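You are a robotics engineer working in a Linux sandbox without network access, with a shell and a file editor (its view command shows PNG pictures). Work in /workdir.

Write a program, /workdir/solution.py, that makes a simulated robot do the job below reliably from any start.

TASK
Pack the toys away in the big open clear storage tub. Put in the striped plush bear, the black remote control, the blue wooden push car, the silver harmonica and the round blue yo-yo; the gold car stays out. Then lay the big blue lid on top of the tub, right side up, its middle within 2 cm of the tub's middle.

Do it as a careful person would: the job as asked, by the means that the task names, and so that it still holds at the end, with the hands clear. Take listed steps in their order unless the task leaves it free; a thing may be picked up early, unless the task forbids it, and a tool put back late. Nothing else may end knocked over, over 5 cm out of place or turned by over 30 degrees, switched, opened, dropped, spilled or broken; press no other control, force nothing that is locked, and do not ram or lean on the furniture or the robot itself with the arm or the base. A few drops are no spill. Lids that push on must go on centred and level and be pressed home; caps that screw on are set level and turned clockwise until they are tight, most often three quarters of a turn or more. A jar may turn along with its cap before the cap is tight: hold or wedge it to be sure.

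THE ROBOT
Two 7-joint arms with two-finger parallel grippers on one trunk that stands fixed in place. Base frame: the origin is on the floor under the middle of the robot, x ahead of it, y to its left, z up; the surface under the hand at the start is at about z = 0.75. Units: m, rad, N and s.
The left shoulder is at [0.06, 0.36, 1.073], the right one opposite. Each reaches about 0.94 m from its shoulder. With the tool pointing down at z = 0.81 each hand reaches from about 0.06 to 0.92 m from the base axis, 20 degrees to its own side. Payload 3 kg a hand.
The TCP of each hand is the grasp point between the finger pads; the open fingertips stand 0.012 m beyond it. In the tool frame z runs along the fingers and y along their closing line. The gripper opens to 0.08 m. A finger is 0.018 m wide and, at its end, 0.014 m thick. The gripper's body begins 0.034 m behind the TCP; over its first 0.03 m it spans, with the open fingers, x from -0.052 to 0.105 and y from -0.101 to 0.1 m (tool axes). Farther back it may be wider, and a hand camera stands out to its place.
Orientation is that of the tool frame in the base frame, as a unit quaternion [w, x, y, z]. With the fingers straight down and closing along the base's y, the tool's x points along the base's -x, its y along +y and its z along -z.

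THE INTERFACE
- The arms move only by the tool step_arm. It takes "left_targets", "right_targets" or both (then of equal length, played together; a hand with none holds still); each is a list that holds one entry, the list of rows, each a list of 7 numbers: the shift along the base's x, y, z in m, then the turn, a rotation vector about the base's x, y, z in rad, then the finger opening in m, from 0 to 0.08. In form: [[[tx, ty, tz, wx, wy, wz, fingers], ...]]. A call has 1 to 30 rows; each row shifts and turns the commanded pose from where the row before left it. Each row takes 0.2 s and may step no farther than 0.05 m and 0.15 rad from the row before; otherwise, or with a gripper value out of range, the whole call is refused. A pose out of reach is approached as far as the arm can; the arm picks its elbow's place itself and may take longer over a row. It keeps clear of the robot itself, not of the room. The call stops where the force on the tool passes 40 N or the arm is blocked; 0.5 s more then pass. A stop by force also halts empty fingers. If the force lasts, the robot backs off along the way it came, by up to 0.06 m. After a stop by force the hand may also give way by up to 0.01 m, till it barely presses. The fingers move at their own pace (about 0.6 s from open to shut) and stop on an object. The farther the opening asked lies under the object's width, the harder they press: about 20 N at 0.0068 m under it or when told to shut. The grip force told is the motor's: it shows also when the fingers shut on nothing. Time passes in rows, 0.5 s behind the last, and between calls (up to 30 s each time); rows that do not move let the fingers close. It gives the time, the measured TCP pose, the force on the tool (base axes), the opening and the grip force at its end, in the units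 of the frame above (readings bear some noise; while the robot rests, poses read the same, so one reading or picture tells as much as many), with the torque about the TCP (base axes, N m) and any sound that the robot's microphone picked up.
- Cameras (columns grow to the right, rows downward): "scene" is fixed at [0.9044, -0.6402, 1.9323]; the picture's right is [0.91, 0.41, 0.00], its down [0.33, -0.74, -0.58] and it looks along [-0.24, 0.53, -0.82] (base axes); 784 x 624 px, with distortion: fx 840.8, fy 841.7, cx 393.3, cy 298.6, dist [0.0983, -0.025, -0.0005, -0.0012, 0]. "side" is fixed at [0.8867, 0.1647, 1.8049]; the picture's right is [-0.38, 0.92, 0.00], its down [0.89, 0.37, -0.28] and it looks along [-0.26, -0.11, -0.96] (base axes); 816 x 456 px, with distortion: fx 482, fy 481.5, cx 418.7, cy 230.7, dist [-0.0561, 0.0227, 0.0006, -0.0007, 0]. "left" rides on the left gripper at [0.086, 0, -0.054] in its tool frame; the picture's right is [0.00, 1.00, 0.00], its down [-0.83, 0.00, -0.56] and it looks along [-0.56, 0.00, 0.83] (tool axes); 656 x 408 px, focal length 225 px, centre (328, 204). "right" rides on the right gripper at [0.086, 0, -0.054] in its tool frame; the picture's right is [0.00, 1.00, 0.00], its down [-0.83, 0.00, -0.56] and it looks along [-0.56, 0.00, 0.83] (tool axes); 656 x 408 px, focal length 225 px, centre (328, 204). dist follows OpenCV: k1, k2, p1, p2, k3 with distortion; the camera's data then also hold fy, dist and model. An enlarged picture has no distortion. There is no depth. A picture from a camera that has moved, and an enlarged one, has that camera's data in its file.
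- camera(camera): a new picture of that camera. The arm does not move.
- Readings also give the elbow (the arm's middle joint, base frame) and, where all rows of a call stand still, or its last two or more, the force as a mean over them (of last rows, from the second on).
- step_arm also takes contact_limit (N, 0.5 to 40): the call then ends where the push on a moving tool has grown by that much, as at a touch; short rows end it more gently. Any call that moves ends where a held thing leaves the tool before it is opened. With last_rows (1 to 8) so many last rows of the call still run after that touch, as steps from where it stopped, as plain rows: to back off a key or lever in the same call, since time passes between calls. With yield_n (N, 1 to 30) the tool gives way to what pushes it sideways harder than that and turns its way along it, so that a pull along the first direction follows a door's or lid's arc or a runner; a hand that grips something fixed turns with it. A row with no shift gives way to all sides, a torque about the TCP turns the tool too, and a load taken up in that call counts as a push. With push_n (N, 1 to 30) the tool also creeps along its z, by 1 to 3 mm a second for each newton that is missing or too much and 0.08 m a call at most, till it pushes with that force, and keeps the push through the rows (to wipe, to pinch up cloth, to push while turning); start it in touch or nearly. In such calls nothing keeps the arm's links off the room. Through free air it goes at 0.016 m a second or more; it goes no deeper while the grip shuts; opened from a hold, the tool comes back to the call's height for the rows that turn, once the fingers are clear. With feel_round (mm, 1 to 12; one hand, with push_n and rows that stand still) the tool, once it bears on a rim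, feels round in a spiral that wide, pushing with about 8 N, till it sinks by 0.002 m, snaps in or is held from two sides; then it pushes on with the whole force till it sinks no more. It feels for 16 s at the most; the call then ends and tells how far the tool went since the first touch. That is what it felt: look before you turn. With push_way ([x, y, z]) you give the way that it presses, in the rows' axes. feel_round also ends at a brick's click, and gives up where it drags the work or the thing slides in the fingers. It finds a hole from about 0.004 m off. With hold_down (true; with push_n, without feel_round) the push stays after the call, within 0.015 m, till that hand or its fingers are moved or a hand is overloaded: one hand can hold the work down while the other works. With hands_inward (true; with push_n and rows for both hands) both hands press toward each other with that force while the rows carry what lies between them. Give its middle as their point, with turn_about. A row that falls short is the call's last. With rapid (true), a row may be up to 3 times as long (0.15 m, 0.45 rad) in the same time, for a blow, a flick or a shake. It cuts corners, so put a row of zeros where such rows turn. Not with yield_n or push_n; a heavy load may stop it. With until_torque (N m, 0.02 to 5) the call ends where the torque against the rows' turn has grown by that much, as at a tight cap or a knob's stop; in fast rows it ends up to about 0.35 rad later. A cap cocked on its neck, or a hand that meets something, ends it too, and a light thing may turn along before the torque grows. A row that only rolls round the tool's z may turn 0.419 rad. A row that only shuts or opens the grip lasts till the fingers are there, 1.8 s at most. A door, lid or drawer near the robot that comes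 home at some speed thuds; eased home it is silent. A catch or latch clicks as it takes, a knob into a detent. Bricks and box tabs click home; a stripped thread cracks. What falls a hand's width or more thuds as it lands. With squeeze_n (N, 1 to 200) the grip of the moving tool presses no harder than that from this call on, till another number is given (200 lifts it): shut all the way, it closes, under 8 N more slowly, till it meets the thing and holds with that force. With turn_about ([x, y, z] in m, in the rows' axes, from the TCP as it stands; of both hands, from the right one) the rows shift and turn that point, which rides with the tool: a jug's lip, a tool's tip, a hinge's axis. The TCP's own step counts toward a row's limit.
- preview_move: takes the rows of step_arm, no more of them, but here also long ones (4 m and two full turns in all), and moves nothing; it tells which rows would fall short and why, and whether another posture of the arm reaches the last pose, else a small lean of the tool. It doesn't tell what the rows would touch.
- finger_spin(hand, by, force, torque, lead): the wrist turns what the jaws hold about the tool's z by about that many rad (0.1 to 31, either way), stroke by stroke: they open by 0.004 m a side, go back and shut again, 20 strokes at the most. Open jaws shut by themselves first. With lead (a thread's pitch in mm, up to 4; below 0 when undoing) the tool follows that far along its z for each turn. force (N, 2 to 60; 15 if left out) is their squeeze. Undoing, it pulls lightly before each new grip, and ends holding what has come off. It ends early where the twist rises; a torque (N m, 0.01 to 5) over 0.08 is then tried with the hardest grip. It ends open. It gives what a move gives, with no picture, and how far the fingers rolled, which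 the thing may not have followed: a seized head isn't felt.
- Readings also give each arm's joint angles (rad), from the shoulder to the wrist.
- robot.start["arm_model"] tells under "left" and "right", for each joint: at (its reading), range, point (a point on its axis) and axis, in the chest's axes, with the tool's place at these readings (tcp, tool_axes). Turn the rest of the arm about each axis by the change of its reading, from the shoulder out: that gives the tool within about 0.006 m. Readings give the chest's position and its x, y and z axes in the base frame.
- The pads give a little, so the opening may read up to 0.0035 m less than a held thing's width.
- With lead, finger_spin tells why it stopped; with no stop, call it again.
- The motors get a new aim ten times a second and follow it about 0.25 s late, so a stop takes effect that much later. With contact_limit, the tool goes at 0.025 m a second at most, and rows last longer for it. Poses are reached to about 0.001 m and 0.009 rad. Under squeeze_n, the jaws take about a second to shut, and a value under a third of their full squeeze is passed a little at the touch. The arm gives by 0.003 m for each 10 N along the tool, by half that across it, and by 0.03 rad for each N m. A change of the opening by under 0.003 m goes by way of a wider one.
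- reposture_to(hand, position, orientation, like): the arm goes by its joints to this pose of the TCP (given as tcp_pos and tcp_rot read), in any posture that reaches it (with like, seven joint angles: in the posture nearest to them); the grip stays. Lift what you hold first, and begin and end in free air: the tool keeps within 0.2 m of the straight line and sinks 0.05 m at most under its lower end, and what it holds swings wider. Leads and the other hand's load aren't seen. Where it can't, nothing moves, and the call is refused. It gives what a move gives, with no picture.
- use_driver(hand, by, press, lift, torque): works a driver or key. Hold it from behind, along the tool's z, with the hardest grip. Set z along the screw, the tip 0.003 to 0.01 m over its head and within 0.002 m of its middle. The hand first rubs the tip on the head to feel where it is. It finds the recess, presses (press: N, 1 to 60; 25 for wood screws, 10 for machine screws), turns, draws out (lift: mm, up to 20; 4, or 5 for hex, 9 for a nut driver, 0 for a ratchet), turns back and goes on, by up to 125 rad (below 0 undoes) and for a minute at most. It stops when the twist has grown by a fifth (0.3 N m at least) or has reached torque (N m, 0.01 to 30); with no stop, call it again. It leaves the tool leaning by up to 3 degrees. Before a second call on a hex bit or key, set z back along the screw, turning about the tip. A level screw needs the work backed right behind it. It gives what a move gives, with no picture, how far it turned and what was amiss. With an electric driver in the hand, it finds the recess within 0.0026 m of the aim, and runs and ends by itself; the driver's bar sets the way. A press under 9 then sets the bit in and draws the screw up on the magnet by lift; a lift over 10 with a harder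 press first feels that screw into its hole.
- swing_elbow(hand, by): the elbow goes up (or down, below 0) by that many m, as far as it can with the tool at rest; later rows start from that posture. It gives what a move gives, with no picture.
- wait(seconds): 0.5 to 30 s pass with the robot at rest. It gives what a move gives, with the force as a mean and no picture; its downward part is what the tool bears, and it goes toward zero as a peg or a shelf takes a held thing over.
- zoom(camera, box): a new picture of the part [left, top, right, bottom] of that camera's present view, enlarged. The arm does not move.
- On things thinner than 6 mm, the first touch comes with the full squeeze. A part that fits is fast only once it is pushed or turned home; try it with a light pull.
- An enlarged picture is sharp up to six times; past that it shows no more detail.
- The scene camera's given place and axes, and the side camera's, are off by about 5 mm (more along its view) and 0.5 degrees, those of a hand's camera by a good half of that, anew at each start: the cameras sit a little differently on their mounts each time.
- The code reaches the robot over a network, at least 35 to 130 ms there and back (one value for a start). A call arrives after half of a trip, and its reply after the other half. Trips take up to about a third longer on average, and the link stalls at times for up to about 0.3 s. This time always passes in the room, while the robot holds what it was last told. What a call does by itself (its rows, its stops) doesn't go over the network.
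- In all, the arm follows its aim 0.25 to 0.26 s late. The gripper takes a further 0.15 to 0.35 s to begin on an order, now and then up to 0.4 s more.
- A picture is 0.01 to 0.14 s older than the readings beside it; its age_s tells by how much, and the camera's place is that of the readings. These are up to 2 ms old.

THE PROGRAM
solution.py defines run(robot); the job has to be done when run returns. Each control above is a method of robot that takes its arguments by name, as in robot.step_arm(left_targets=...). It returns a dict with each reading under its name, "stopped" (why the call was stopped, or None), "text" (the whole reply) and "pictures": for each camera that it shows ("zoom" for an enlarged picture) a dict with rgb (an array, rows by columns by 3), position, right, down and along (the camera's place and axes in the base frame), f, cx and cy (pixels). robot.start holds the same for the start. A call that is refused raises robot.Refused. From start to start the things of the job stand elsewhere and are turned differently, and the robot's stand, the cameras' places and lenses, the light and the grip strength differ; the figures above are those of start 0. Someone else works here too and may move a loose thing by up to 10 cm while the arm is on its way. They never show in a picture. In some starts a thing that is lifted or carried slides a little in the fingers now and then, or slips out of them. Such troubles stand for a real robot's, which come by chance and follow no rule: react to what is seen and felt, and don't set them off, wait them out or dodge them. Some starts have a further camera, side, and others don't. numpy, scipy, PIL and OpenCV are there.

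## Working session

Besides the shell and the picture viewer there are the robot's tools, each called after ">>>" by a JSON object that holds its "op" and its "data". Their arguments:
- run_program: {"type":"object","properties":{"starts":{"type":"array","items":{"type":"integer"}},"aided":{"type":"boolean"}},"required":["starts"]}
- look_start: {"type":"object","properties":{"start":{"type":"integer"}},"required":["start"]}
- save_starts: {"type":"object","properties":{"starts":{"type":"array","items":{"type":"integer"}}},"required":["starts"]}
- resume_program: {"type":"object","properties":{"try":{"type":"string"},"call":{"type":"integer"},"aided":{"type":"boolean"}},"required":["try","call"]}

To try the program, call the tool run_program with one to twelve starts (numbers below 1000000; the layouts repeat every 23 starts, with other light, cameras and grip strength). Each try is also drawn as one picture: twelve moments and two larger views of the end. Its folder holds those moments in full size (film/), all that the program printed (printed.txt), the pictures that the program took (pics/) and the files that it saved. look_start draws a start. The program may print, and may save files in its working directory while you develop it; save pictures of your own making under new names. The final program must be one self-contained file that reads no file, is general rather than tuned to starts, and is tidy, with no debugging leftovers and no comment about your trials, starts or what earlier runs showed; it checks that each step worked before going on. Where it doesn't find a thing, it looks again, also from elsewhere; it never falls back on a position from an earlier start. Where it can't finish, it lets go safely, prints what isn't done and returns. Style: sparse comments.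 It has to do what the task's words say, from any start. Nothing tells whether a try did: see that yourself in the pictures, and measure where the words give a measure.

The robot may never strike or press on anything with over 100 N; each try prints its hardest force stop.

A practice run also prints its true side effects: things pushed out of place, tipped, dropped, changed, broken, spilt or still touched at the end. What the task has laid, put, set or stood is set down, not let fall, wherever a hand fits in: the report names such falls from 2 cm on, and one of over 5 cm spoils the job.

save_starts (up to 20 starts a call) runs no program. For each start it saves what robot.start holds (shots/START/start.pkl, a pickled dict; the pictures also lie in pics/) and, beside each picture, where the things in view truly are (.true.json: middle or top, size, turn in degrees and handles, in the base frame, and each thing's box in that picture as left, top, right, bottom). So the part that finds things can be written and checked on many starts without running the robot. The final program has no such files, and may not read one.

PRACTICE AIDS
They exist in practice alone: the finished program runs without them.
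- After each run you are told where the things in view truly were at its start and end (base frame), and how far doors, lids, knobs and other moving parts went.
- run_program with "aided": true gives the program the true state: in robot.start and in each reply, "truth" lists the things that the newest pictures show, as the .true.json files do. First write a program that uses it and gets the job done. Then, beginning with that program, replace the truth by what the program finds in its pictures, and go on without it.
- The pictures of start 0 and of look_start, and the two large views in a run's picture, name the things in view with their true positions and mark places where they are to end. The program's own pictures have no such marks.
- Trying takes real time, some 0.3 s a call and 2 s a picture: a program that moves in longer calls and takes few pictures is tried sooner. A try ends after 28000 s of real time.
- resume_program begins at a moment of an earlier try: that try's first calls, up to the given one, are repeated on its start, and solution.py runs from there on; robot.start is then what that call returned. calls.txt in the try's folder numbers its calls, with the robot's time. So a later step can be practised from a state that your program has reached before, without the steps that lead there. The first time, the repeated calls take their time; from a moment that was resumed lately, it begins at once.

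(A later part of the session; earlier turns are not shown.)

```bash
cd /workdir && for s in 77 78 87 88; do echo "== $s"; sed -n '/TAKE lid/,$p' runs/013_start$s/log.txt | tr -s ' ' | sed 's/ bear e.* lid/ lid/' | cut -c1-100 | grep -v "reposture\|cpu"; done; echo == 80;  sed -n '/TAKE lid/,$p' runs/013_start80/log.txt | tr -s ' ' | sed 's/ bear e.* lid/ lid/' | cut -c1-100 | grep -v reposture | head -30
```

```text
== 77
[199/54] TAKE lid right cost -0.114 grip (0.000 0.000 True) lean [ 0. -0.]
[204/55] recheck lid e[ 1 -3 0] y1 t0/0 s0.94 drift 0.006
[207/56] recheck lid e[-2 -3 0] y1 t0/0 s0.97 drift 0.004
[208/56] width 0.015
[214/57] held lid e[-1 2 -1] y2 t13/12 s0.88
[214/57] track True tub e[2 5] y8
[216/58] held lid e[-1 4 0] y1 t0/1 s0.87
[216/58] track True tub e[1 9] y-3
[218/59] held lid e[-1 3 1] y1 t0/1 s0.94
[218/59] track False tub e[1 9] y-3
[219/59] feel left 0.014
[222/60] track False tub e[0 8] y-2
[229/62] inspect tub e[0 8] y-2 lid e[0 0 3] y-0 t1/0 s0.90
== 78
[164/48] TAKE lid right cost 0.094 grip (0.000 0.000 True) lean [ 0. -0.]
[169/49] recheck lid e[ 2 -1 0] y1 t0/0 s0.70 drift 0.012
[172/50] recheck lid e[ 2 -4 0] y1 t0/0 s0.89 drift 0.003
[173/50] width 0.015
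[177/51] held lid e[0 9 4] y-2 t6/7 s0.87
[177/51] track True tub e[2 5] y8
[179/52] held lid e[0 9 3] y-1 t1/1 s0.88
[179/52] track True tub e[1 5] y8
[181/53] held lid e[-1 7 3] y-1 t1/1 s0.90
[181/53] track True tub e[-5 4] y10
[182/53] feel left 0.013
[185/54] track True tub e[-5 4] y10
[192/56] inspect tub e[-5 4] y10 lid e[-3 1 4] y-0 t1/0 s0.86
[192/56] TAKE lid left cost -0.181 grip (0.000 0.000 True) lean [-0. -1.]
[194/57] recheck lid e[-3 2 2] y-1 t0/0 s0.92 drift 0.004
[197/58] recheck lid e[-4 1 2] y-1 t0/0 s0.85 drift 0.002
[198/58] width 0.013
[203/59] held lid e[-1 -3 0] y-0 t5/3 s0.84
[203/59] track True tub e[-2 -2] y-0
[205/60] held lid e[ 0 -3 0] y-0 t0/2 s0.73
[205/60] track True tub e[-2 -2] y-0
[207/61] held lid e[-1 -5 2] y-0 t1/2 s0.87
[207/61] track True tub e[-3 -2] y-1
[208/61] feel left 0.013
[211/62] track True tub e[-5 -2] y-2
[216/64] inspect tub e[-5 -2] y-2 lid e[-11 -9 -11] y0 t1/0 s0.58
== 87
[238/67] TAKE lid right cost 0.419 grip (0.000 0.000 True) lean [ 0. -0.]
[243/68] recheck lid e[ 2 -3 0] y2 t0/0 s0.71 drift 0.011
[246/69] recheck lid e[ 2 -4 0] y3 t0/0 s0.86 drift 0.003
[247/69] width 0.016
[253/70] held lid e[0 8 2] y-0 t10/11 s0.84
[253/70] track True tub e[-1 3] y4
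[255/71] held lid e[-1 10 4] y-0 t0/1 s0.87
[255/71] track True tub e[-1 3] y4
[257/72] held lid e[0 8 4] y-1 t0/0 s0.91
[257/72] track True tub e[0 3] y4
[258/72] feel left 0.013
[259/72] t 593 blue tub lid moved [ 0. 0. -0.006] tilt 3
[261/73] track True tub e[0 4] y4
[270/75] inspect tub e[0 4] y4 lid e[-7 0 -7] y1 t1/3 s0.59
== 88
[154/42] TAKE lid right cost 0.089 grip (0.000 0.000 True) lean [ 0. -0.]
[157/43] recheck lid e[ 3 -1 0] y3 t0/0 s0.73 drift 0.012
[160/44] recheck lid e[ 3 -2 0] y2 t0/0 s0.91 drift 0.002
[161/44] width 0.015
[165/45] held lid e[ 1 11 4] y-0 t8/9 s0.82
[165/45] track True tub e[-1 1] y-1
[167/46] held lid e[ 0 11 4] y-0 t0/1 s0.87
[167/46] track True tub e[-1 1] y-1
[169/47] held lid e[ 0 10 5] y-1 t0/1 s0.91
[169/47] track True tub e[-1 2] y1
[170/47] feel left 0.014
[173/48] track True tub e[-3 3] y4
[180/50] inspect tub e[-3 3] y4 bear e[-9 2 3] y6 t3/None s0.57 cont e[-4 5 3] y4 t5/0 s0.55 car e[ 
[194/58] survey tub e[-3 1] y0 lid e[-6 1 -8] y-1 t0/0 s0.72
== 80
[159/41] TAKE lid left cost 0.208 grip (0.000 0.000 True) lean [ 0. -0.]
[161/42] recheck lid e[-2 1 0] y1 t0/0 s0.86 drift 0.008
[164/43] recheck lid e[-6 20 0] y4 t0/0 s0.88 drift 0.027
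[168/44] recheck lid e[-2 1 0] y1 t0/0 s0.84 drift 0.000
[171/44] width 0.015
[177/45] held lid e[-1 -3 2] y2 t7/7 s0.74
[177/45] track False tub e[-6 -3] y-1
[177/45] HALT the tub is not where it was
[189/47] find lid e[-2 0 0] y-0 t0/0 s0.88
[193/49] inspect tub e[-6 -2] y-0 bear e[ 0 -3 11] y-8 t12/None s0.61 cont e[-2 -3 7] y-1 t2/0 s0.49
[193/49] TAKE lid right cost 0.614 grip (0.000 0.000 True) lean [ 0. -0.]
[196/50] recheck lid e[-2 -3 0] y0 t0/0 s0.74 drift 0.004
[199/51] recheck lid e[-3 -4 0] y-2 t0/0 s0.90 drift 0.008
[200/51] width 0.015
[206/52] held lid e[-3 5 3] y0 t8/8 s0.76
[206/52] track True tub e[0 4] y1
[208/53] held lid e[-3 7 3] y-0 t0/0 s0.86
[208/53] track True tub e[0 4] y1
[210/54] held lid e[-3 9 4] y-1 t2/0 s0.89
[210/54] track True tub e[0 4] y0
[211/54] feel left 0.010
[212/54] t 498 blue tub lid moved [-0.002 0.003 -0.011] tilt 0
[214/55] track True tub e[-1 4] y1
[221/57] inspect tub e[-1 4] y1 lid e[-5 -3 10] y-1 t2/0 s0.86
[221/57] TAKE lid right cost -0.256 grip (0.000 0.000 True) lean [ 1. -2.]
[224/58] recheck lid e[-14 -4 10] y-9 t2/0 s0.89 drift 0.028
[224/58] HALT the lid lies otherwise
[233/60] inspect tub e[-1 4] y1 lid e[-6 -3 11] y-3 t3/0 s0.88
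[233/60] TAKE lid left cost -0.140 grip (0.000 0.000 True) lean [ 1. -3.]
[235/61] recheck lid e[-6 8 11] y1 t3/0 s0.90 drift 0.021
```

```bash
cd /workdir; ls; wc -l src/*.py dev/*.py; cat dev/build.sh; cat src/a_base.py src/b_models.py
```

```text
dev
pics
runs
shots
solution.py
src
start0
v
   103 src/a_base.py
   199 src/b_models.py
   286 src/c_plan.py
   454 src/d_see.py
   123 src/e_arm.py
   198 src/f_world.py
   188 src/g_job.py
    47 dev/aid1.py
    74 dev/aid2.py
    55 dev/base.py
    18 dev/data.py
    36 dev/e1.py
    35 dev/e2.py
    44 dev/e3.py
    23 dev/e4.py
    26 dev/e5.py
     6 dev/e6.py
    27 dev/e7.py
     4 dev/ed.py
    20 dev/geo.py
    15 dev/gmm.py
    32 dev/labels.py
     4 dev/lib.py
    13 dev/mont.py
   184 dev/old_job.py
  1551 dev/sol.py
  1551 dev/sol_012.py
    28 dev/t_find.py
    22 dev/t_hand.py
    17 dev/t_near.py
    14 dev/t_pack.py
    17 dev/t_tub.py
     8 dev/tr.py
    11 dev/truthpose.py
  5433 total
#!/bin/bash
cd /workdir; cat src/[a-z]_*.py > dev/sol.py; cat dev/sol.py "$@" > solution.py
"""Pack five toys into the clear tub and lay the blue lid on it."""
from collections import Counter
from contextlib import suppress
from dataclasses import dataclass, replace
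from functools import cached_property, lru_cache
from itertools import product

import cv2
import numpy as np
from scipy.ndimage import gaussian_filter1d
from scipy.optimize import least_squares
from scipy.spatial.transform import Rotation

TABLE = 0.75
SIDES = {"left": 1, "right": -1}
OTHER = {"left": "right", "right": "left"}
SHOULDER = {side: np.array([0.06, 0.36 * s, 1.073]) for side, s in SIDES.items()}
WRIST_REACH = 0.7165
OPEN = 0.08
UP = np.array([0.0, 0.0, 1.0])
DOWN = np.diag([-1.0, 1.0, -1.0, 1.0])
DEG = np.pi / 180


class Halt(Exception):
    """A move or a check went wrong, so the step is begun anew."""


class GiveUp(Exception):
    """The job cannot be finished."""


# ---------------------------------------------------------------- poses (4 x 4)

def shift(x=0.0, y=0.0, z=0.0):
    pose = np.eye(4)
    pose[:3, 3] = x, y, z
    return pose


def turn(x=0.0, y=0.0, z=0.0):
    pose = np.eye(4)
    pose[:3, :3] = cv2.Rodrigues(np.array([x, y, z], float))[0]
    return pose


def on_table(x, y, yaw, height=0.0):
    return shift(x, y, TABLE + height) @ turn(z=yaw)


def at_height(pose, z):
    return shift(z=z - pose[2, 3]) @ pose


def apply(pose, points):
    return np.asarray(points) @ pose[:3, :3].T + pose[:3, 3]


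def yaw_of(pose):
    return np.arctan2(pose[1, 0], pose[0, 0])


def wrap(angle, period=2 * np.pi):
    return (angle + period / 2) % period - period / 2


def rotvec(pose):
    return Rotation.from_matrix(pose[:3, :3]).as_rotvec()


def gap(a, b):
    return np.linalg.norm(a[:2, 3] - b[:2, 3])


def unit(vector):
    return vector / max(np.linalg.norm(vector), 1e-9)


def lean_and_yaw(side, tool):
    """Split a tool pose into its lean and a yaw that is unwrapped to suit the last joint."""
    axis = np.array([tool[1, 2], -tool[0, 2], 0.0])
    lean = unit(axis) * np.arccos(np.clip(-tool[2, 2], -1, 1))
    out = tool[:2, 3] - SHOULDER[side][:2]
    middle = np.arctan2(out[1], out[0]) - SIDES[side] * np.pi / 4
    twist = wrap(yaw_of(turn(*-lean) @ tool @ DOWN) - middle)
    return lean, middle + twist, twist


def wrist_of(side, tool, rise=0.0):
    along = tool[:3, 2]
    flange = tool[:3, 3] - 0.207 * along
    back = SHOULDER[side] + rise * UP - flange
    return flange + 0.088 * unit(back - along * (back @ along))


def reachable(side, tool, spare=0.0):
    stretch = np.linalg.norm(wrist_of(side, tool) - SHOULDER[side])
    if not 0.23 < stretch < WRIST_REACH - spare:
        return False
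    outward = tool[:2, 2] @ unit(tool[:2, 3] - SHOULDER[side][:2])
    if outward > 0.25 + stretch:
        return False
    return abs(lean_and_yaw(side, tool)[2]) < 2.6


# ---------------------------------------------------------------- shapes

def box_skin(centre, half, step):
    axes = [np.linspace(-1, 1, max(2, int(np.ceil(2 * h / step)) + 1)) for h in half]
    grid = np.stack(np.meshgrid(*axes), -1).reshape(-1, 3)
    return grid[np.abs(grid).max(1) == 1] * half + centre


def block(centre, half, powers=(10, 10), axis=2):
    """Points on a superellipsoid, which ranges from a ball (powers 2, 2) over a drum to a box."""
    cube = box_skin(np.zeros(3), half, 0.003) / half
    a, b, c = np.abs(np.roll(cube, 2 - axis, 1)).T
    n, m = powers
    return cube / (((a ** n + b ** n) ** (m / n) + c ** m) ** (1 / m))[:, None] * half + centre


# The upright flanks of glossy things mirror the table, so they have colours of their own.
GLOSSY = {"black": "black flank", "steel": "steel flank"}


class Part:
    """A convex piece of one colour."""

    def __init__(self, colour, skin):
        self.colour, self.skin = colour, skin
        self.low, self.high = skin.min(0), skin.max(0)
        ways = box_skin(np.zeros(3), np.ones(3), 0.2)
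        self.hull = skin[np.unique((skin @ ways.T).argmax(0))]


@dataclass(frozen=True)
class Grip:
    """Where the TCP goes on a thing, the width there and the closing line's turn. Only a firm grip carries."""
    x: float
    z: float
    width: float
    angle: float = 0.0
    y: float = 0.0
    firm: bool = True


def underside(points, cell):
    points = points[np.argsort(points[:, 2])]
    return points[np.unique(np.round(points[:, :2] / cell), axis=0, return_index=True)[1]]


class Shape:
    """A thing in one way of lying: x along it, the origin under its middle.

    The first part bears the others. The period is the turn, in degrees, after which it looks the same.
    """

    def __init__(self, pieces, grips=(), roll=0, period=360):
        pieces = [(colour, apply(turn(x=roll * DEG), skin)) for colour, skin in pieces]
        body = np.vstack([skin for colour, skin in pieces if colour != "orange"])
        low, high = body.min(0), body.max(0)
        self.parts = []
        for colour, skin in pieces:
            skin = skin - (0, (low[1] + high[1]) / 2, low[2])
            if colour in GLOSSY:
                self.parts += [Part(colour, skin[skin[:, 2] > skin[:, 2].max() - 0.005]), Part(GLOSSY[colour], skin)]
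            else:
                self.parts.append(Part(colour, skin))
        self.grips, self.period, self.round = grips, period, period == 0
        self.skin = np.vstack([part.skin for part in self.parts])
        self.hull = np.vstack([part.hull for part in self.parts])
        self.height = high[2] - low[2]
        self.middle = np.array([0, 0, self.height / 2])
        self.sole = underside(self.skin, 0.005)


@dataclass(eq=False)
class Item:
    """The first shape is the usual one. The berth is along and across the tub, with the bear's wall below 0."""
    name: str
    shapes: list
    berth: tuple = ()
    soft: bool = False


def bear_shapes():
    body = block((0.002, 0, 0.0315), (0.052, 0.035, 0.0315), (2, 3), 0)
    pieces = []
    for colour, start, end in (("white", -0.0065, 0.005), ("fur", -1, -0.0065), ("wool", 0.005, 1)):
        band = body[(body[:, 0] > start - 0.003) & (body[:, 0] < end + 0.003)]
        pieces.append((colour, np.clip(band, (start, -1, -1), (end, 1, 1))))
    return [Shape(pieces, [Grip(0.0, 0.038, 0.066)] + [Grip(x, 0.038, 0.066, firm=False) for x in (-0.025, 0.025)])]


def remote_shapes():
    """Its keys are on a flank of its head, so only the handle is gripped."""
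    pieces = [("black", block((-0.037, 0, 0.0155), (0.023, 0.0145, 0.0155), (4, 20))),
              ("black", block((0.022, 0, 0.0155), (0.037, 0.012, 0.014))),
              ("orange", block((-0.031, -0.0155, 0.017), (0.008, 0.002, 0.007)))]
    return [Shape(pieces, [Grip(0.024, 0.022, width), Grip(0.046, 0.022, width, firm=False)], roll)
            for roll, width in ((0, 0.024), (180, 0.024), (90, 0.029), (-90, 0.029))]


def car_shapes():
    pieces = [("blue", block((0, 0, 0.024), (0.0625, 0.02, 0.015))),
              ("tan", block((-0.009, 0, 0.0505), (0.0285, 0.018, 0.0115), (8, 8)))]
    pieces += [("tan", block((x, y, 0.016), (0.016, 0.005, 0.016), (2, 10), 1))
               for x, y in product((-0.038, 0.038), (-0.026, 0.026))]
    upright = [Grip(-0.002, 0.054, 0.037), Grip(-0.009, 0.055, 0.057, np.pi / 2)]
    upright += [Grip(-0.009, 0.058, 0.057, np.pi / 2, y, False) for y in (-0.018, -0.009, 0.009, 0.018)]
    upright += [Grip(x, 0.058, 0.037, firm=False) for x in (-0.03, 0.013)]
    upright += [Grip(x, 0.032, 0.062, firm=False) for x in (-0.044, 0.044)]
    shapes = [Shape(pieces, upright)]
    for s in (1, -1):
        ends = [Grip(x, 0.046, 0.039, y=s * 0.0115, firm=False) for x in (-0.05, 0.042)]
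        shapes.append(Shape(pieces, [Grip(0.0, 0.042, 0.053, y=-s * 0.0045)] + ends, s * 90))
    ends = [Grip(x, 0.048, 0.062, firm=False) for x in (-0.04, 0.04)]
    return shapes + [Shape(pieces, [Grip(0.0, 0.044, 0.04)] + ends, 180)]


def harmonica_shapes():
    pieces = [("steel", block((0, 0, 0.0105), (0.051, 0.014, 0.0105), (20, 10)))]
    return [Shape(pieces, [Grip(x, z, width, firm=x == 0) for x in (0.0, -0.034, 0.034)], roll, 180)
            for roll, z, width in ((0, 0.018, 0.028), (90, 0.021, 0.022))]


def yoyo_shapes():
    pieces = [("blue", block((0, 0, z), (0.0275, 0.0275, 0.0085), (2, 3))) for z in (0.0085, 0.0275)]
    flat = [Grip(0.0, 0.029, 0.055), Grip(0.009, 0.029, 0.055, firm=False), Grip(0.016, 0.03, 0.055, firm=False)]
    on_edge = [Grip(0.0, 0.036, 0.036)] + [Grip(x, 0.036, 0.036, firm=False) for x in (-0.014, 0.014)]
    return [Shape(pieces, flat, period=0), Shape(pieces, on_edge, 90, 180)]


BEAR = Item("plush bear", bear_shapes(), (0.0, -0.062), soft=True)
REMOTE = Item("remote control", remote_shapes(), (-0.034, 0.006))
CAR = Item("push car", car_shapes(), (-0.014, 0.057))
HARMONICA = Item("harmonica", harmonica_shapes(), (-0.036, 0.006))
YOYO = Item("yo-yo", yoyo_shapes(), (0.058, -0.006))
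TOYS = (BEAR, REMOTE, CAR, HARMONICA, YOYO)

TUB_RIM, TUB_HEIGHT, TUB_FLOOR = 0.1205, 0.108, 0.004
TUB_WALL, TUB_TAPER = 0.0975, 0.182
HEADROOM = 0.096
LID_HALF, LID_BEAD, LID_HEIGHT, LID_SEAT = 0.1245, 0.1165, 0.014, 0.100


def squircle(half, z, count=96, power=3.08):
    angle = np.linspace(0, 2 * np.pi, count, endpoint=False)
    c, s = np.cos(angle), np.sin(angle)
    radius = half / (np.abs(c) ** power + np.abs(s) ** power) ** (1 / power)
    return np.column_stack([radius * c, radius * s, np.full(count, z)])


TUB = Shape([("milky", np.vstack([squircle(0.099, 0), squircle(0.123, TUB_HEIGHT)]))])
LID_RINGS = [(LID_HALF, 0), (LID_HALF, 0.01)] + [(half, LID_HEIGHT) for half in (0.121, 0.116, 0.111)]
LID_SHAPE = Shape([("azure", np.vstack([squircle(half, z, 160) for half, z in LID_RINGS]))], period=90)
LID = Item("lid", [LID_SHAPE])

# Sections of a finger: tool z, and how far its two faces lie outside the pad.
FINGER = ((0.012, 0, 0.014), (0.004, 0, 0.015), (-0.006, 0, 0.016), (-0.015, 0.01, 0.021), (-0.025, 0.01, 0.026))


@lru_cache(maxsize=None)
def hand_skin(opening):
    """Points on the fingers, the gripper's body, its camera and the wrist, in the tool frame."""
    lens = shift(0.0925, 0, -0.066) @ turn(y=-34 * DEG)
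    stalk = shift(0.055, 0, -0.086) @ turn(y=-20 * DEG)
    skins = [box_skin((0, 0, -0.073), (0.021, 0.1, 0.038), 0.008),
             box_skin((0, 0, -0.085), (0.031, 0.05, 0.025), 0.012),
             box_skin((-0.038, 0, -0.066), (0.014, 0.016, 0.02), 0.008),
             apply(lens, box_skin((0, 0, 0), (0.012, 0.012, 0.012), 0.008)),
             apply(stalk, box_skin((0, 0, 0), (0.03, 0.005, 0.005), 0.008)),
             box_skin((0, -0.06, -0.135), (0.025, 0.03, 0.02), 0.015)]
    skins += [squircle(0.046, z, 24, 2) for z in np.arange(-0.25, -0.11, 0.015)]
    for s in (-1, 1):
        for z, inner, outer in FINGER:
            centre = (0, s * (opening + inner + outer) / 2, z)
            skins.append(box_skin(centre, (0.0095, (outer - inner) / 2, 0), 0.005))
    return np.unique(np.vstack(skins), axis=0)


@dataclass
class Sighting:
    shape: Shape
    pose: np.ndarray
    score: float = 0.0

    @property
    def middle(self):
        return apply(self.pose, self.shape.middle)

    @property
    def tilt(self):
        return np.arccos(min(1, self.pose[2, 2]))

    @property
    def bottom(self):
        return apply(self.pose, self.shape.hull)[:, 2].min()

    @property
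    def top(self):
        return apply(self.pose, self.shape.hull)[:, 2].max()
```

```bash
cd /workdir; cat src/c_plan.py
```

```text
# ---------------------------------------------------------------- planning

CELL = 0.002
CORNER = np.array([0.0, -1.0])
GRID = np.stack(np.meshgrid(np.arange(680), np.arange(1000), indexing="ij"), -1) * CELL + CORNER


def disc(radius):
    return cv2.getStructuringElement(cv2.MORPH_ELLIPSE, (2 * int(round(radius)) + 1,) * 2)


def squircle_norm(pose, points, power=3.08):
    local = (points - pose[:2, 3]) @ pose[:2, :2]
    return (np.abs(local) ** power).sum(-1) ** (1 / power)


class Relief:
    """Heights over the table on a fine grid; all that is under a height counts as solid."""

    def __init__(self, z=None):
        self.z = np.zeros(GRID.shape[:2], np.float32) if z is None else z.astype(np.float32)

    def __or__(self, other):
        return Relief(np.maximum(self.z, other.z))

    def index(self, points):
        cells = np.rint((points[..., :2] - CORNER) / CELL).astype(np.int32)
        return cells[..., 0] * self.z.shape[1] + cells[..., 1]

    def at(self, points):
        return self.z.take(self.index(points), mode="clip")

    def with_thing(self, thing):
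        points = apply(thing.pose, thing.shape.skin)
        z = np.zeros_like(self.z)
        np.maximum.at(z.reshape(-1), self.index(points) % z.size, points[:, 2] - TABLE)
        return self | Relief(cv2.morphologyEx(z, cv2.MORPH_CLOSE, disc(2)))

    def with_tub(self, tub):
        i, j = ((tub[:2, 3] - CORNER) / CELL).astype(int)
        window = np.s_[max(0, i - 80):i + 80, max(0, j - 80):j + 80]
        norm = squircle_norm(tub, GRID[window])
        z = np.zeros_like(self.z)
        z[window] = np.clip((norm - TUB_WALL) / TUB_TAPER, TUB_FLOOR, TUB_HEIGHT) * (norm < TUB_RIM + 0.003)
        return self | Relief(z)

    def grown(self, margin):
        return Relief(cv2.dilate(self.z, disc(margin / CELL)))

    def overlap(self, points):
        """How far the deepest of these points lies under the relief."""
        return (self.at(points) + TABLE - points[:, 2]).max()

    def landing(self, offsets, spots):
        """The height at which a cloud of points, lowered at each spot, first touches."""
        index = self.index(spots)[:, None] + self.index(offsets[:, :2] + CORNER)
        return (self.z.take(index, mode="clip") - offsets[:, 2].astype(np.float32)).max(1)


@dataclass
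class Grasp:
    side: str
    tool: np.ndarray
    held: np.ndarray
    grip: Grip
    opening: float
    cost: float


@dataclass
class Stow:
    tool: np.ndarray
    rest: np.ndarray
    fall: float
    cost: float


def forearm_skin(side, tool):
    """Points round the wrist joint and the forearm, which holds it from the inner side."""
    wrist = wrist_of(side, tool, 0.2)
    inward = SIDES[side] * unit(np.cross(wrist - tool[:3, 3], tool[:3, 2]))
    back = SHOULDER[side] + 0.2 * UP - wrist
    back = unit(back - inward * (back @ inward))
    frame = shift(*wrist)
    frame[:3, :3] = np.column_stack([back, np.cross(inward, back), inward])
    rings = [squircle(radius, z, 24, 2) for z, radius in zip(np.linspace(-0.055, 0.125, 10), [0.04] + [0.05] * 8 + [0.035])]
    rings += [squircle(0.047, d, 24, 2)[:, ::-1] + (0, 0, 0.08 - 0.35 * d) for d in np.arange(0.02, 0.24, 0.015)]
    return apply(frame, np.vstack(rings))


def repeats(tool, tried):
    return sum(gap(tool, old) < 0.012 and np.abs(tool - old)[:3, :3].max() < 0.2 for old in tried)


def grasps(toy, thing, others, tried):
    """The reachable ways to grip a thing from above, the plainest and roomiest first."""
    shape = thing.shape
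    own = Relief().with_thing(thing)
    tight, roomy = others.grown(0.003), others.grown(0.012)
    turns = np.arange(0, 360, 15) if shape.round else (0, 180)
    rolls = (0, 8, -8) if shape.round else (0, 8, -8, 16, -16, 24, -24)
    skews = (0,) if shape.round or toy.soft else (0, 15, -15)
    pitches = (0, 8, -8, 16, -16, 24, -24, 31, -31, 38, -38, 46, -46)
    found = []
    for grip, half_turn, roll, skew, pitch in product(shape.grips, turns, rolls, skews, pitches):
        lying = thing.pose @ turn(z=half_turn * DEG) if shape.round else thing.pose
        facing = turn(z=0 if shape.round else grip.angle + half_turn * DEG)
        square = shift(grip.x, grip.y, grip.z) @ facing
        pitched = turn(y=pitch * DEG) @ DOWN
        tool = lying @ square @ turn(z=skew * DEG) @ turn(x=roll * DEG) @ pitched
        sides = [side for side in SIDES if reachable(side, tool)]
        if not sides:
            continue
        # A hard thing squares itself to the pads as they shut.
        held = np.linalg.inv(tool) @ lying if toy.soft else np.linalg.inv(square @ pitched)
        cost = abs(pitch) / 16 + abs(roll) / (16 if toy.soft else 5) + abs(skew) / 5
        cost += 0 if grip.firm else 2 + 60 * abs(grip.x if shape.round else grip.y)
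        cost += repeats(tool, tried)
        options = []
        for slack, slack_cost in ((0.024, 0.0), (0.012, 0.7)):
            opening = min(OPEN, grip.width + slack)
            hand = apply(tool, hand_skin(opening))
            if own.overlap(hand) > (0.012 if toy.soft else -0.001) or hand[:, 2].min() < TABLE + 0.002:
                continue
            squeeze = 600 * max(0, tight.overlap(hand) + 0.002) + min(1, 100 * max(0, roomy.overlap(hand) + 0.003))
            options.append((cost + slack_cost + squeeze, opening))
        for side in sides if options else ():
            total, opening = min(options)
            total += 600 * max(0, roomy.overlap(forearm_skin(side, tool)))
            total += 0.6 * (not reachable(side, tool, 0.006))
            found.append(Grasp(side, tool, held, grip, opening, total))
    return sorted(found, key=lambda grasp: grasp.cost)


def release_opening(toy, grip):
    return min(OPEN, grip.width + (0.008 if toy.soft else 0.007))


def berth_frames(tub, packed):
    """The turns and mirrorings of the packing pattern that best agree with what is in the tub."""
    frames = [tub @ turn(z=k * np.pi / 2) @ np.diag([mirror, 1.0, 1.0, 1.0])
              for k, mirror in product(range(4), (1, -1))]
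    misfit = np.array([sum(gap(frame @ shift(*toy.berth), thing.pose) for toy, thing in packed.items())
                       for frame in frames])
    return [frame for frame, off in zip(frames, misfit) if off < misfit.min() + 0.02]


class Packer:
    """Finds where a held toy can be set down in the tub: low, steady, and with room for the hand."""

    def __init__(self, tub, packed, margin=0.0):
        self.tub = tub
        self.frames = berth_frames(tub, packed)
        walls, hard, soft = Relief().with_tub(tub), Relief(), Relief()
        for toy, thing in packed.items():
            if toy.soft:
                soft = soft.with_thing(thing)
            else:
                hard = hard.with_thing(thing)
        self.ground = walls | hard | soft
        self.padded = walls.grown(0.004 + margin) | hard.grown(0.002 + margin / 2) | soft
        steps = np.arange(-0.072, 0.073, 0.004)
        spots = np.stack(np.meshgrid(steps, steps), -1).reshape(-1, 2) + np.rint(tub[:2, 3] / CELL) * CELL
        self.spots = spots[squircle_norm(tub, spots) < 0.072]

    def best(self, toy, shape, grasp):
        stow = self.search(toy, shape, grasp, 0.022, 30 if shape.round else 90)
        if stow is None or stow.cost > 0.04:
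            other = self.search(toy, shape, grasp, 1.0, 22.5)
            if other is not None and (stow is None or other.cost < stow.cost):
                stow = other
        return stow

    def search(self, toy, shape, grasp, stray, yaw_step):
        hand = hand_skin(release_opening(toy, grasp.grip))
        to_tool = shift(*-shape.middle) @ np.linalg.inv(grasp.held)
        rolls = (0, 15, -15, 24, -24, 30, -30, 36, -36) if toy.soft else (0, 7, -7, 14, -14)
        pitches = (0, 10, -10, 20, -20, 30, -30) if shape.round else (0, 8, -8)
        quarters = [(shape.sole[:, 0] * a > 0.004) & (shape.sole[:, 1] * b > 0.003)
                    for a, b in product((1, -1), repeat=2)]
        bed = self.ground if toy.soft else self.padded
        pull = 1.5 if toy.soft else 0.5
        best = None
        for yaw in yaw_of(self.tub) + np.arange(0, 360, yaw_step) * DEG:
            off = np.min([np.linalg.norm(self.spots - (frame @ shift(*toy.berth))[:2, 3], axis=1)
                          + (0 if shape.round else 0.04 * abs(wrap(yaw - yaw_of(frame), np.pi)))
                          for frame in self.frames], 0)
            spots, off = self.spots[off < stray], off[off < stray]
            if not len(spots):
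                continue
            sole = apply(turn(z=yaw), shape.sole)
            props = np.array([self.ground.landing(sole[quarter], spots) for quarter in quarters])
            rest, wobble = props.mean(0), np.ptp(props, axis=0)
            top = props.max(0) + shape.height + 0.3 * wobble
            base = 0.3 * rest + 0.5 * wobble + pull * off + 10 * np.maximum(0, top - HEADROOM)
            for roll, pitch in product(rolls, pitches):
                tilt_cost = (abs(roll) * (0.2 if toy.soft else 1) + abs(pitch)) * 0.0003
                keep = np.flatnonzero(base + tilt_cost < (best.cost if best else 1.0))
                if not len(keep):
                    continue
                attitude = turn(z=yaw) @ turn(y=pitch * DEG) @ turn(x=roll * DEG)
                cloud = apply(attitude @ to_tool, hand)
                cloud = cloud[cloud[:, 2] < TUB_HEIGHT - shape.middle[2]]
                height = np.maximum(self.padded.landing(cloud, spots[keep]) + 0.001,
                                    bed.landing(apply(attitude, shape.sole - shape.middle), spots[keep]))
                fall = np.maximum(0, height - shape.middle[2] - rest[keep])
                cost = base[keep] + tilt_cost + fall + 2 * np.maximum(0, fall - 0.015)
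                for i in np.argsort(cost)[:6]:
                    if best and cost[i] >= best.cost:
                        break
                    tool = shift(*spots[keep[i]], TABLE + height[i]) @ attitude @ to_tool
                    if reachable(grasp.side, tool, 0.006) and reachable(grasp.side, shift(z=0.17) @ tool, 0.003):
                        best = Stow(tool, on_table(*spots[keep[i]], yaw, rest[keep[i]]), fall[i], cost[i])
                        break
        return best


def plan_stow(toy, thing, options, packer):
    """The grasp that gives the best pick and set-down together, with that set-down."""
    best, stows = None, {}
    for grasp in options:
        if (best and grasp.cost > best[0] - 0.3) or len(stows) >= 24:
            break
        key = (grasp.side, np.round(grasp.held, 3).tobytes())
        if not grasp.grip.firm or key in stows:
            continue
        stow = stows[key] = packer.best(toy, thing.shape, grasp)
        if stow and (best is None or grasp.cost + 100 * stow.cost < best[0]):
            best = (grasp.cost + 100 * stow.cost, grasp, stow)
    return best and best[1:]


def plan_draw(thing, options, others, tub):
    """A grasp, a free place that is easier to pick from, and the lift needed on the way there."""
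    sole = apply(thing.pose, thing.shape.sole) - thing.pose[:3, 3]
    spots = GRID[::5, ::5].reshape(-1, 2)
    way = np.linalg.norm(spots - thing.pose[:2, 3], axis=1)
    spots, way = spots[way < 0.3], way[way < 0.3]
    near = others.grown(0.012)
    cost = 4 * way + 1000 * near.landing(sole, spots) + 30 * others.grown(0.034).landing(sole, spots)
    cost += 30 * np.maximum(0, 0.245 - squircle_norm(tub, spots)) + 100 * (spots[:, 0] < 0.42)
    stretch = {side: np.linalg.norm(spots - SHOULDER[side][:2], axis=1) for side in SIDES}
    packers = [side for side in SIDES if np.linalg.norm(tub[:2, 3] - SHOULDER[side][:2]) < 0.78] or SIDES
    cost += 40 * np.maximum(0, np.min([stretch[side] for side in packers], 0) - 0.775)
    best = None
    for grasp in options[:12]:
        hand = apply(grasp.tool, hand_skin(grasp.opening))
        body = np.vstack([hand, forearm_skin(grasp.side, grasp.tool)[::3], sole + thing.pose[:3, 3]])
        for i in np.argsort(cost)[:40]:
            if cost[i] > 8 or (best and grasp.cost + cost[i] > best[0]):
                break
            move = np.append(spots[i] - thing.pose[:2, 3], TABLE - thing.pose[2, 3])
            tool = shift(*move) @ grasp.tool
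            if not reachable(grasp.side, tool):
                continue
            clash = max(0, near.overlap(hand + move), near.overlap(forearm_skin(grasp.side, tool)))
            hurdle = max(near.overlap(body + k * move * (1, 1, 0)) for k in np.linspace(0.1, 1, 10))
            lift = 0.004 if hurdle < 0.001 else hurdle + 0.015
            total = grasp.cost + cost[i] + 600 * clash + (10 if grasp.grip.firm else 60) * lift
            if best is None or total < best[0]:
                best = (total, grasp, move, lift)
    return best and best[1:]


def plan_lid(lid, tub, others, tried):
    """A grasp on the lid's bead, and the lid's pose on the tub."""
    near = others.grown(0.012)
    grip, opening = Grip(0.0, 0.017, 0.016, y=LID_BEAD), 0.04
    plans = []
    for side, edge, half_turn, quarter in product(SIDES, range(4), (0, np.pi), range(4)):
        pinch = turn(z=edge * np.pi / 2) @ shift(0, grip.y, grip.z) @ turn(z=half_turn) @ DOWN
        seat = shift(z=LID_SEAT) @ turn(z=quarter * np.pi / 2)
        goal = tub @ seat
        tools = [lid @ pinch, goal @ pinch]
        if not all(reachable(side, shift(z=dz) @ tool, 0.01) for tool in tools for dz in (0, 0.1)):
            continue
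        outer = [SIDES[side] * (tool[1, 3] - thing[1, 3]) / LID_BEAD for tool, thing in zip(tools, (lid, goal))]
        cost = abs(wrap(yaw_of(goal) - yaw_of(lid))) - 0.5 * outer[1] - 0.2 * outer[0] + repeats(tools[0], tried)
        cost += 0.2 * sum(abs(lean_and_yaw(side, tool)[2]) for tool in tools)
        cost += 600 * max(0, near.overlap(apply(tools[0], hand_skin(opening))))
        plans.append((Grasp(side, tools[0], np.linalg.inv(pinch), grip, opening, cost), seat))
    if not plans:
        raise Halt("no hand reaches both the lid and the tub")
    return min(plans, key=lambda plan: plan[0].cost)
```

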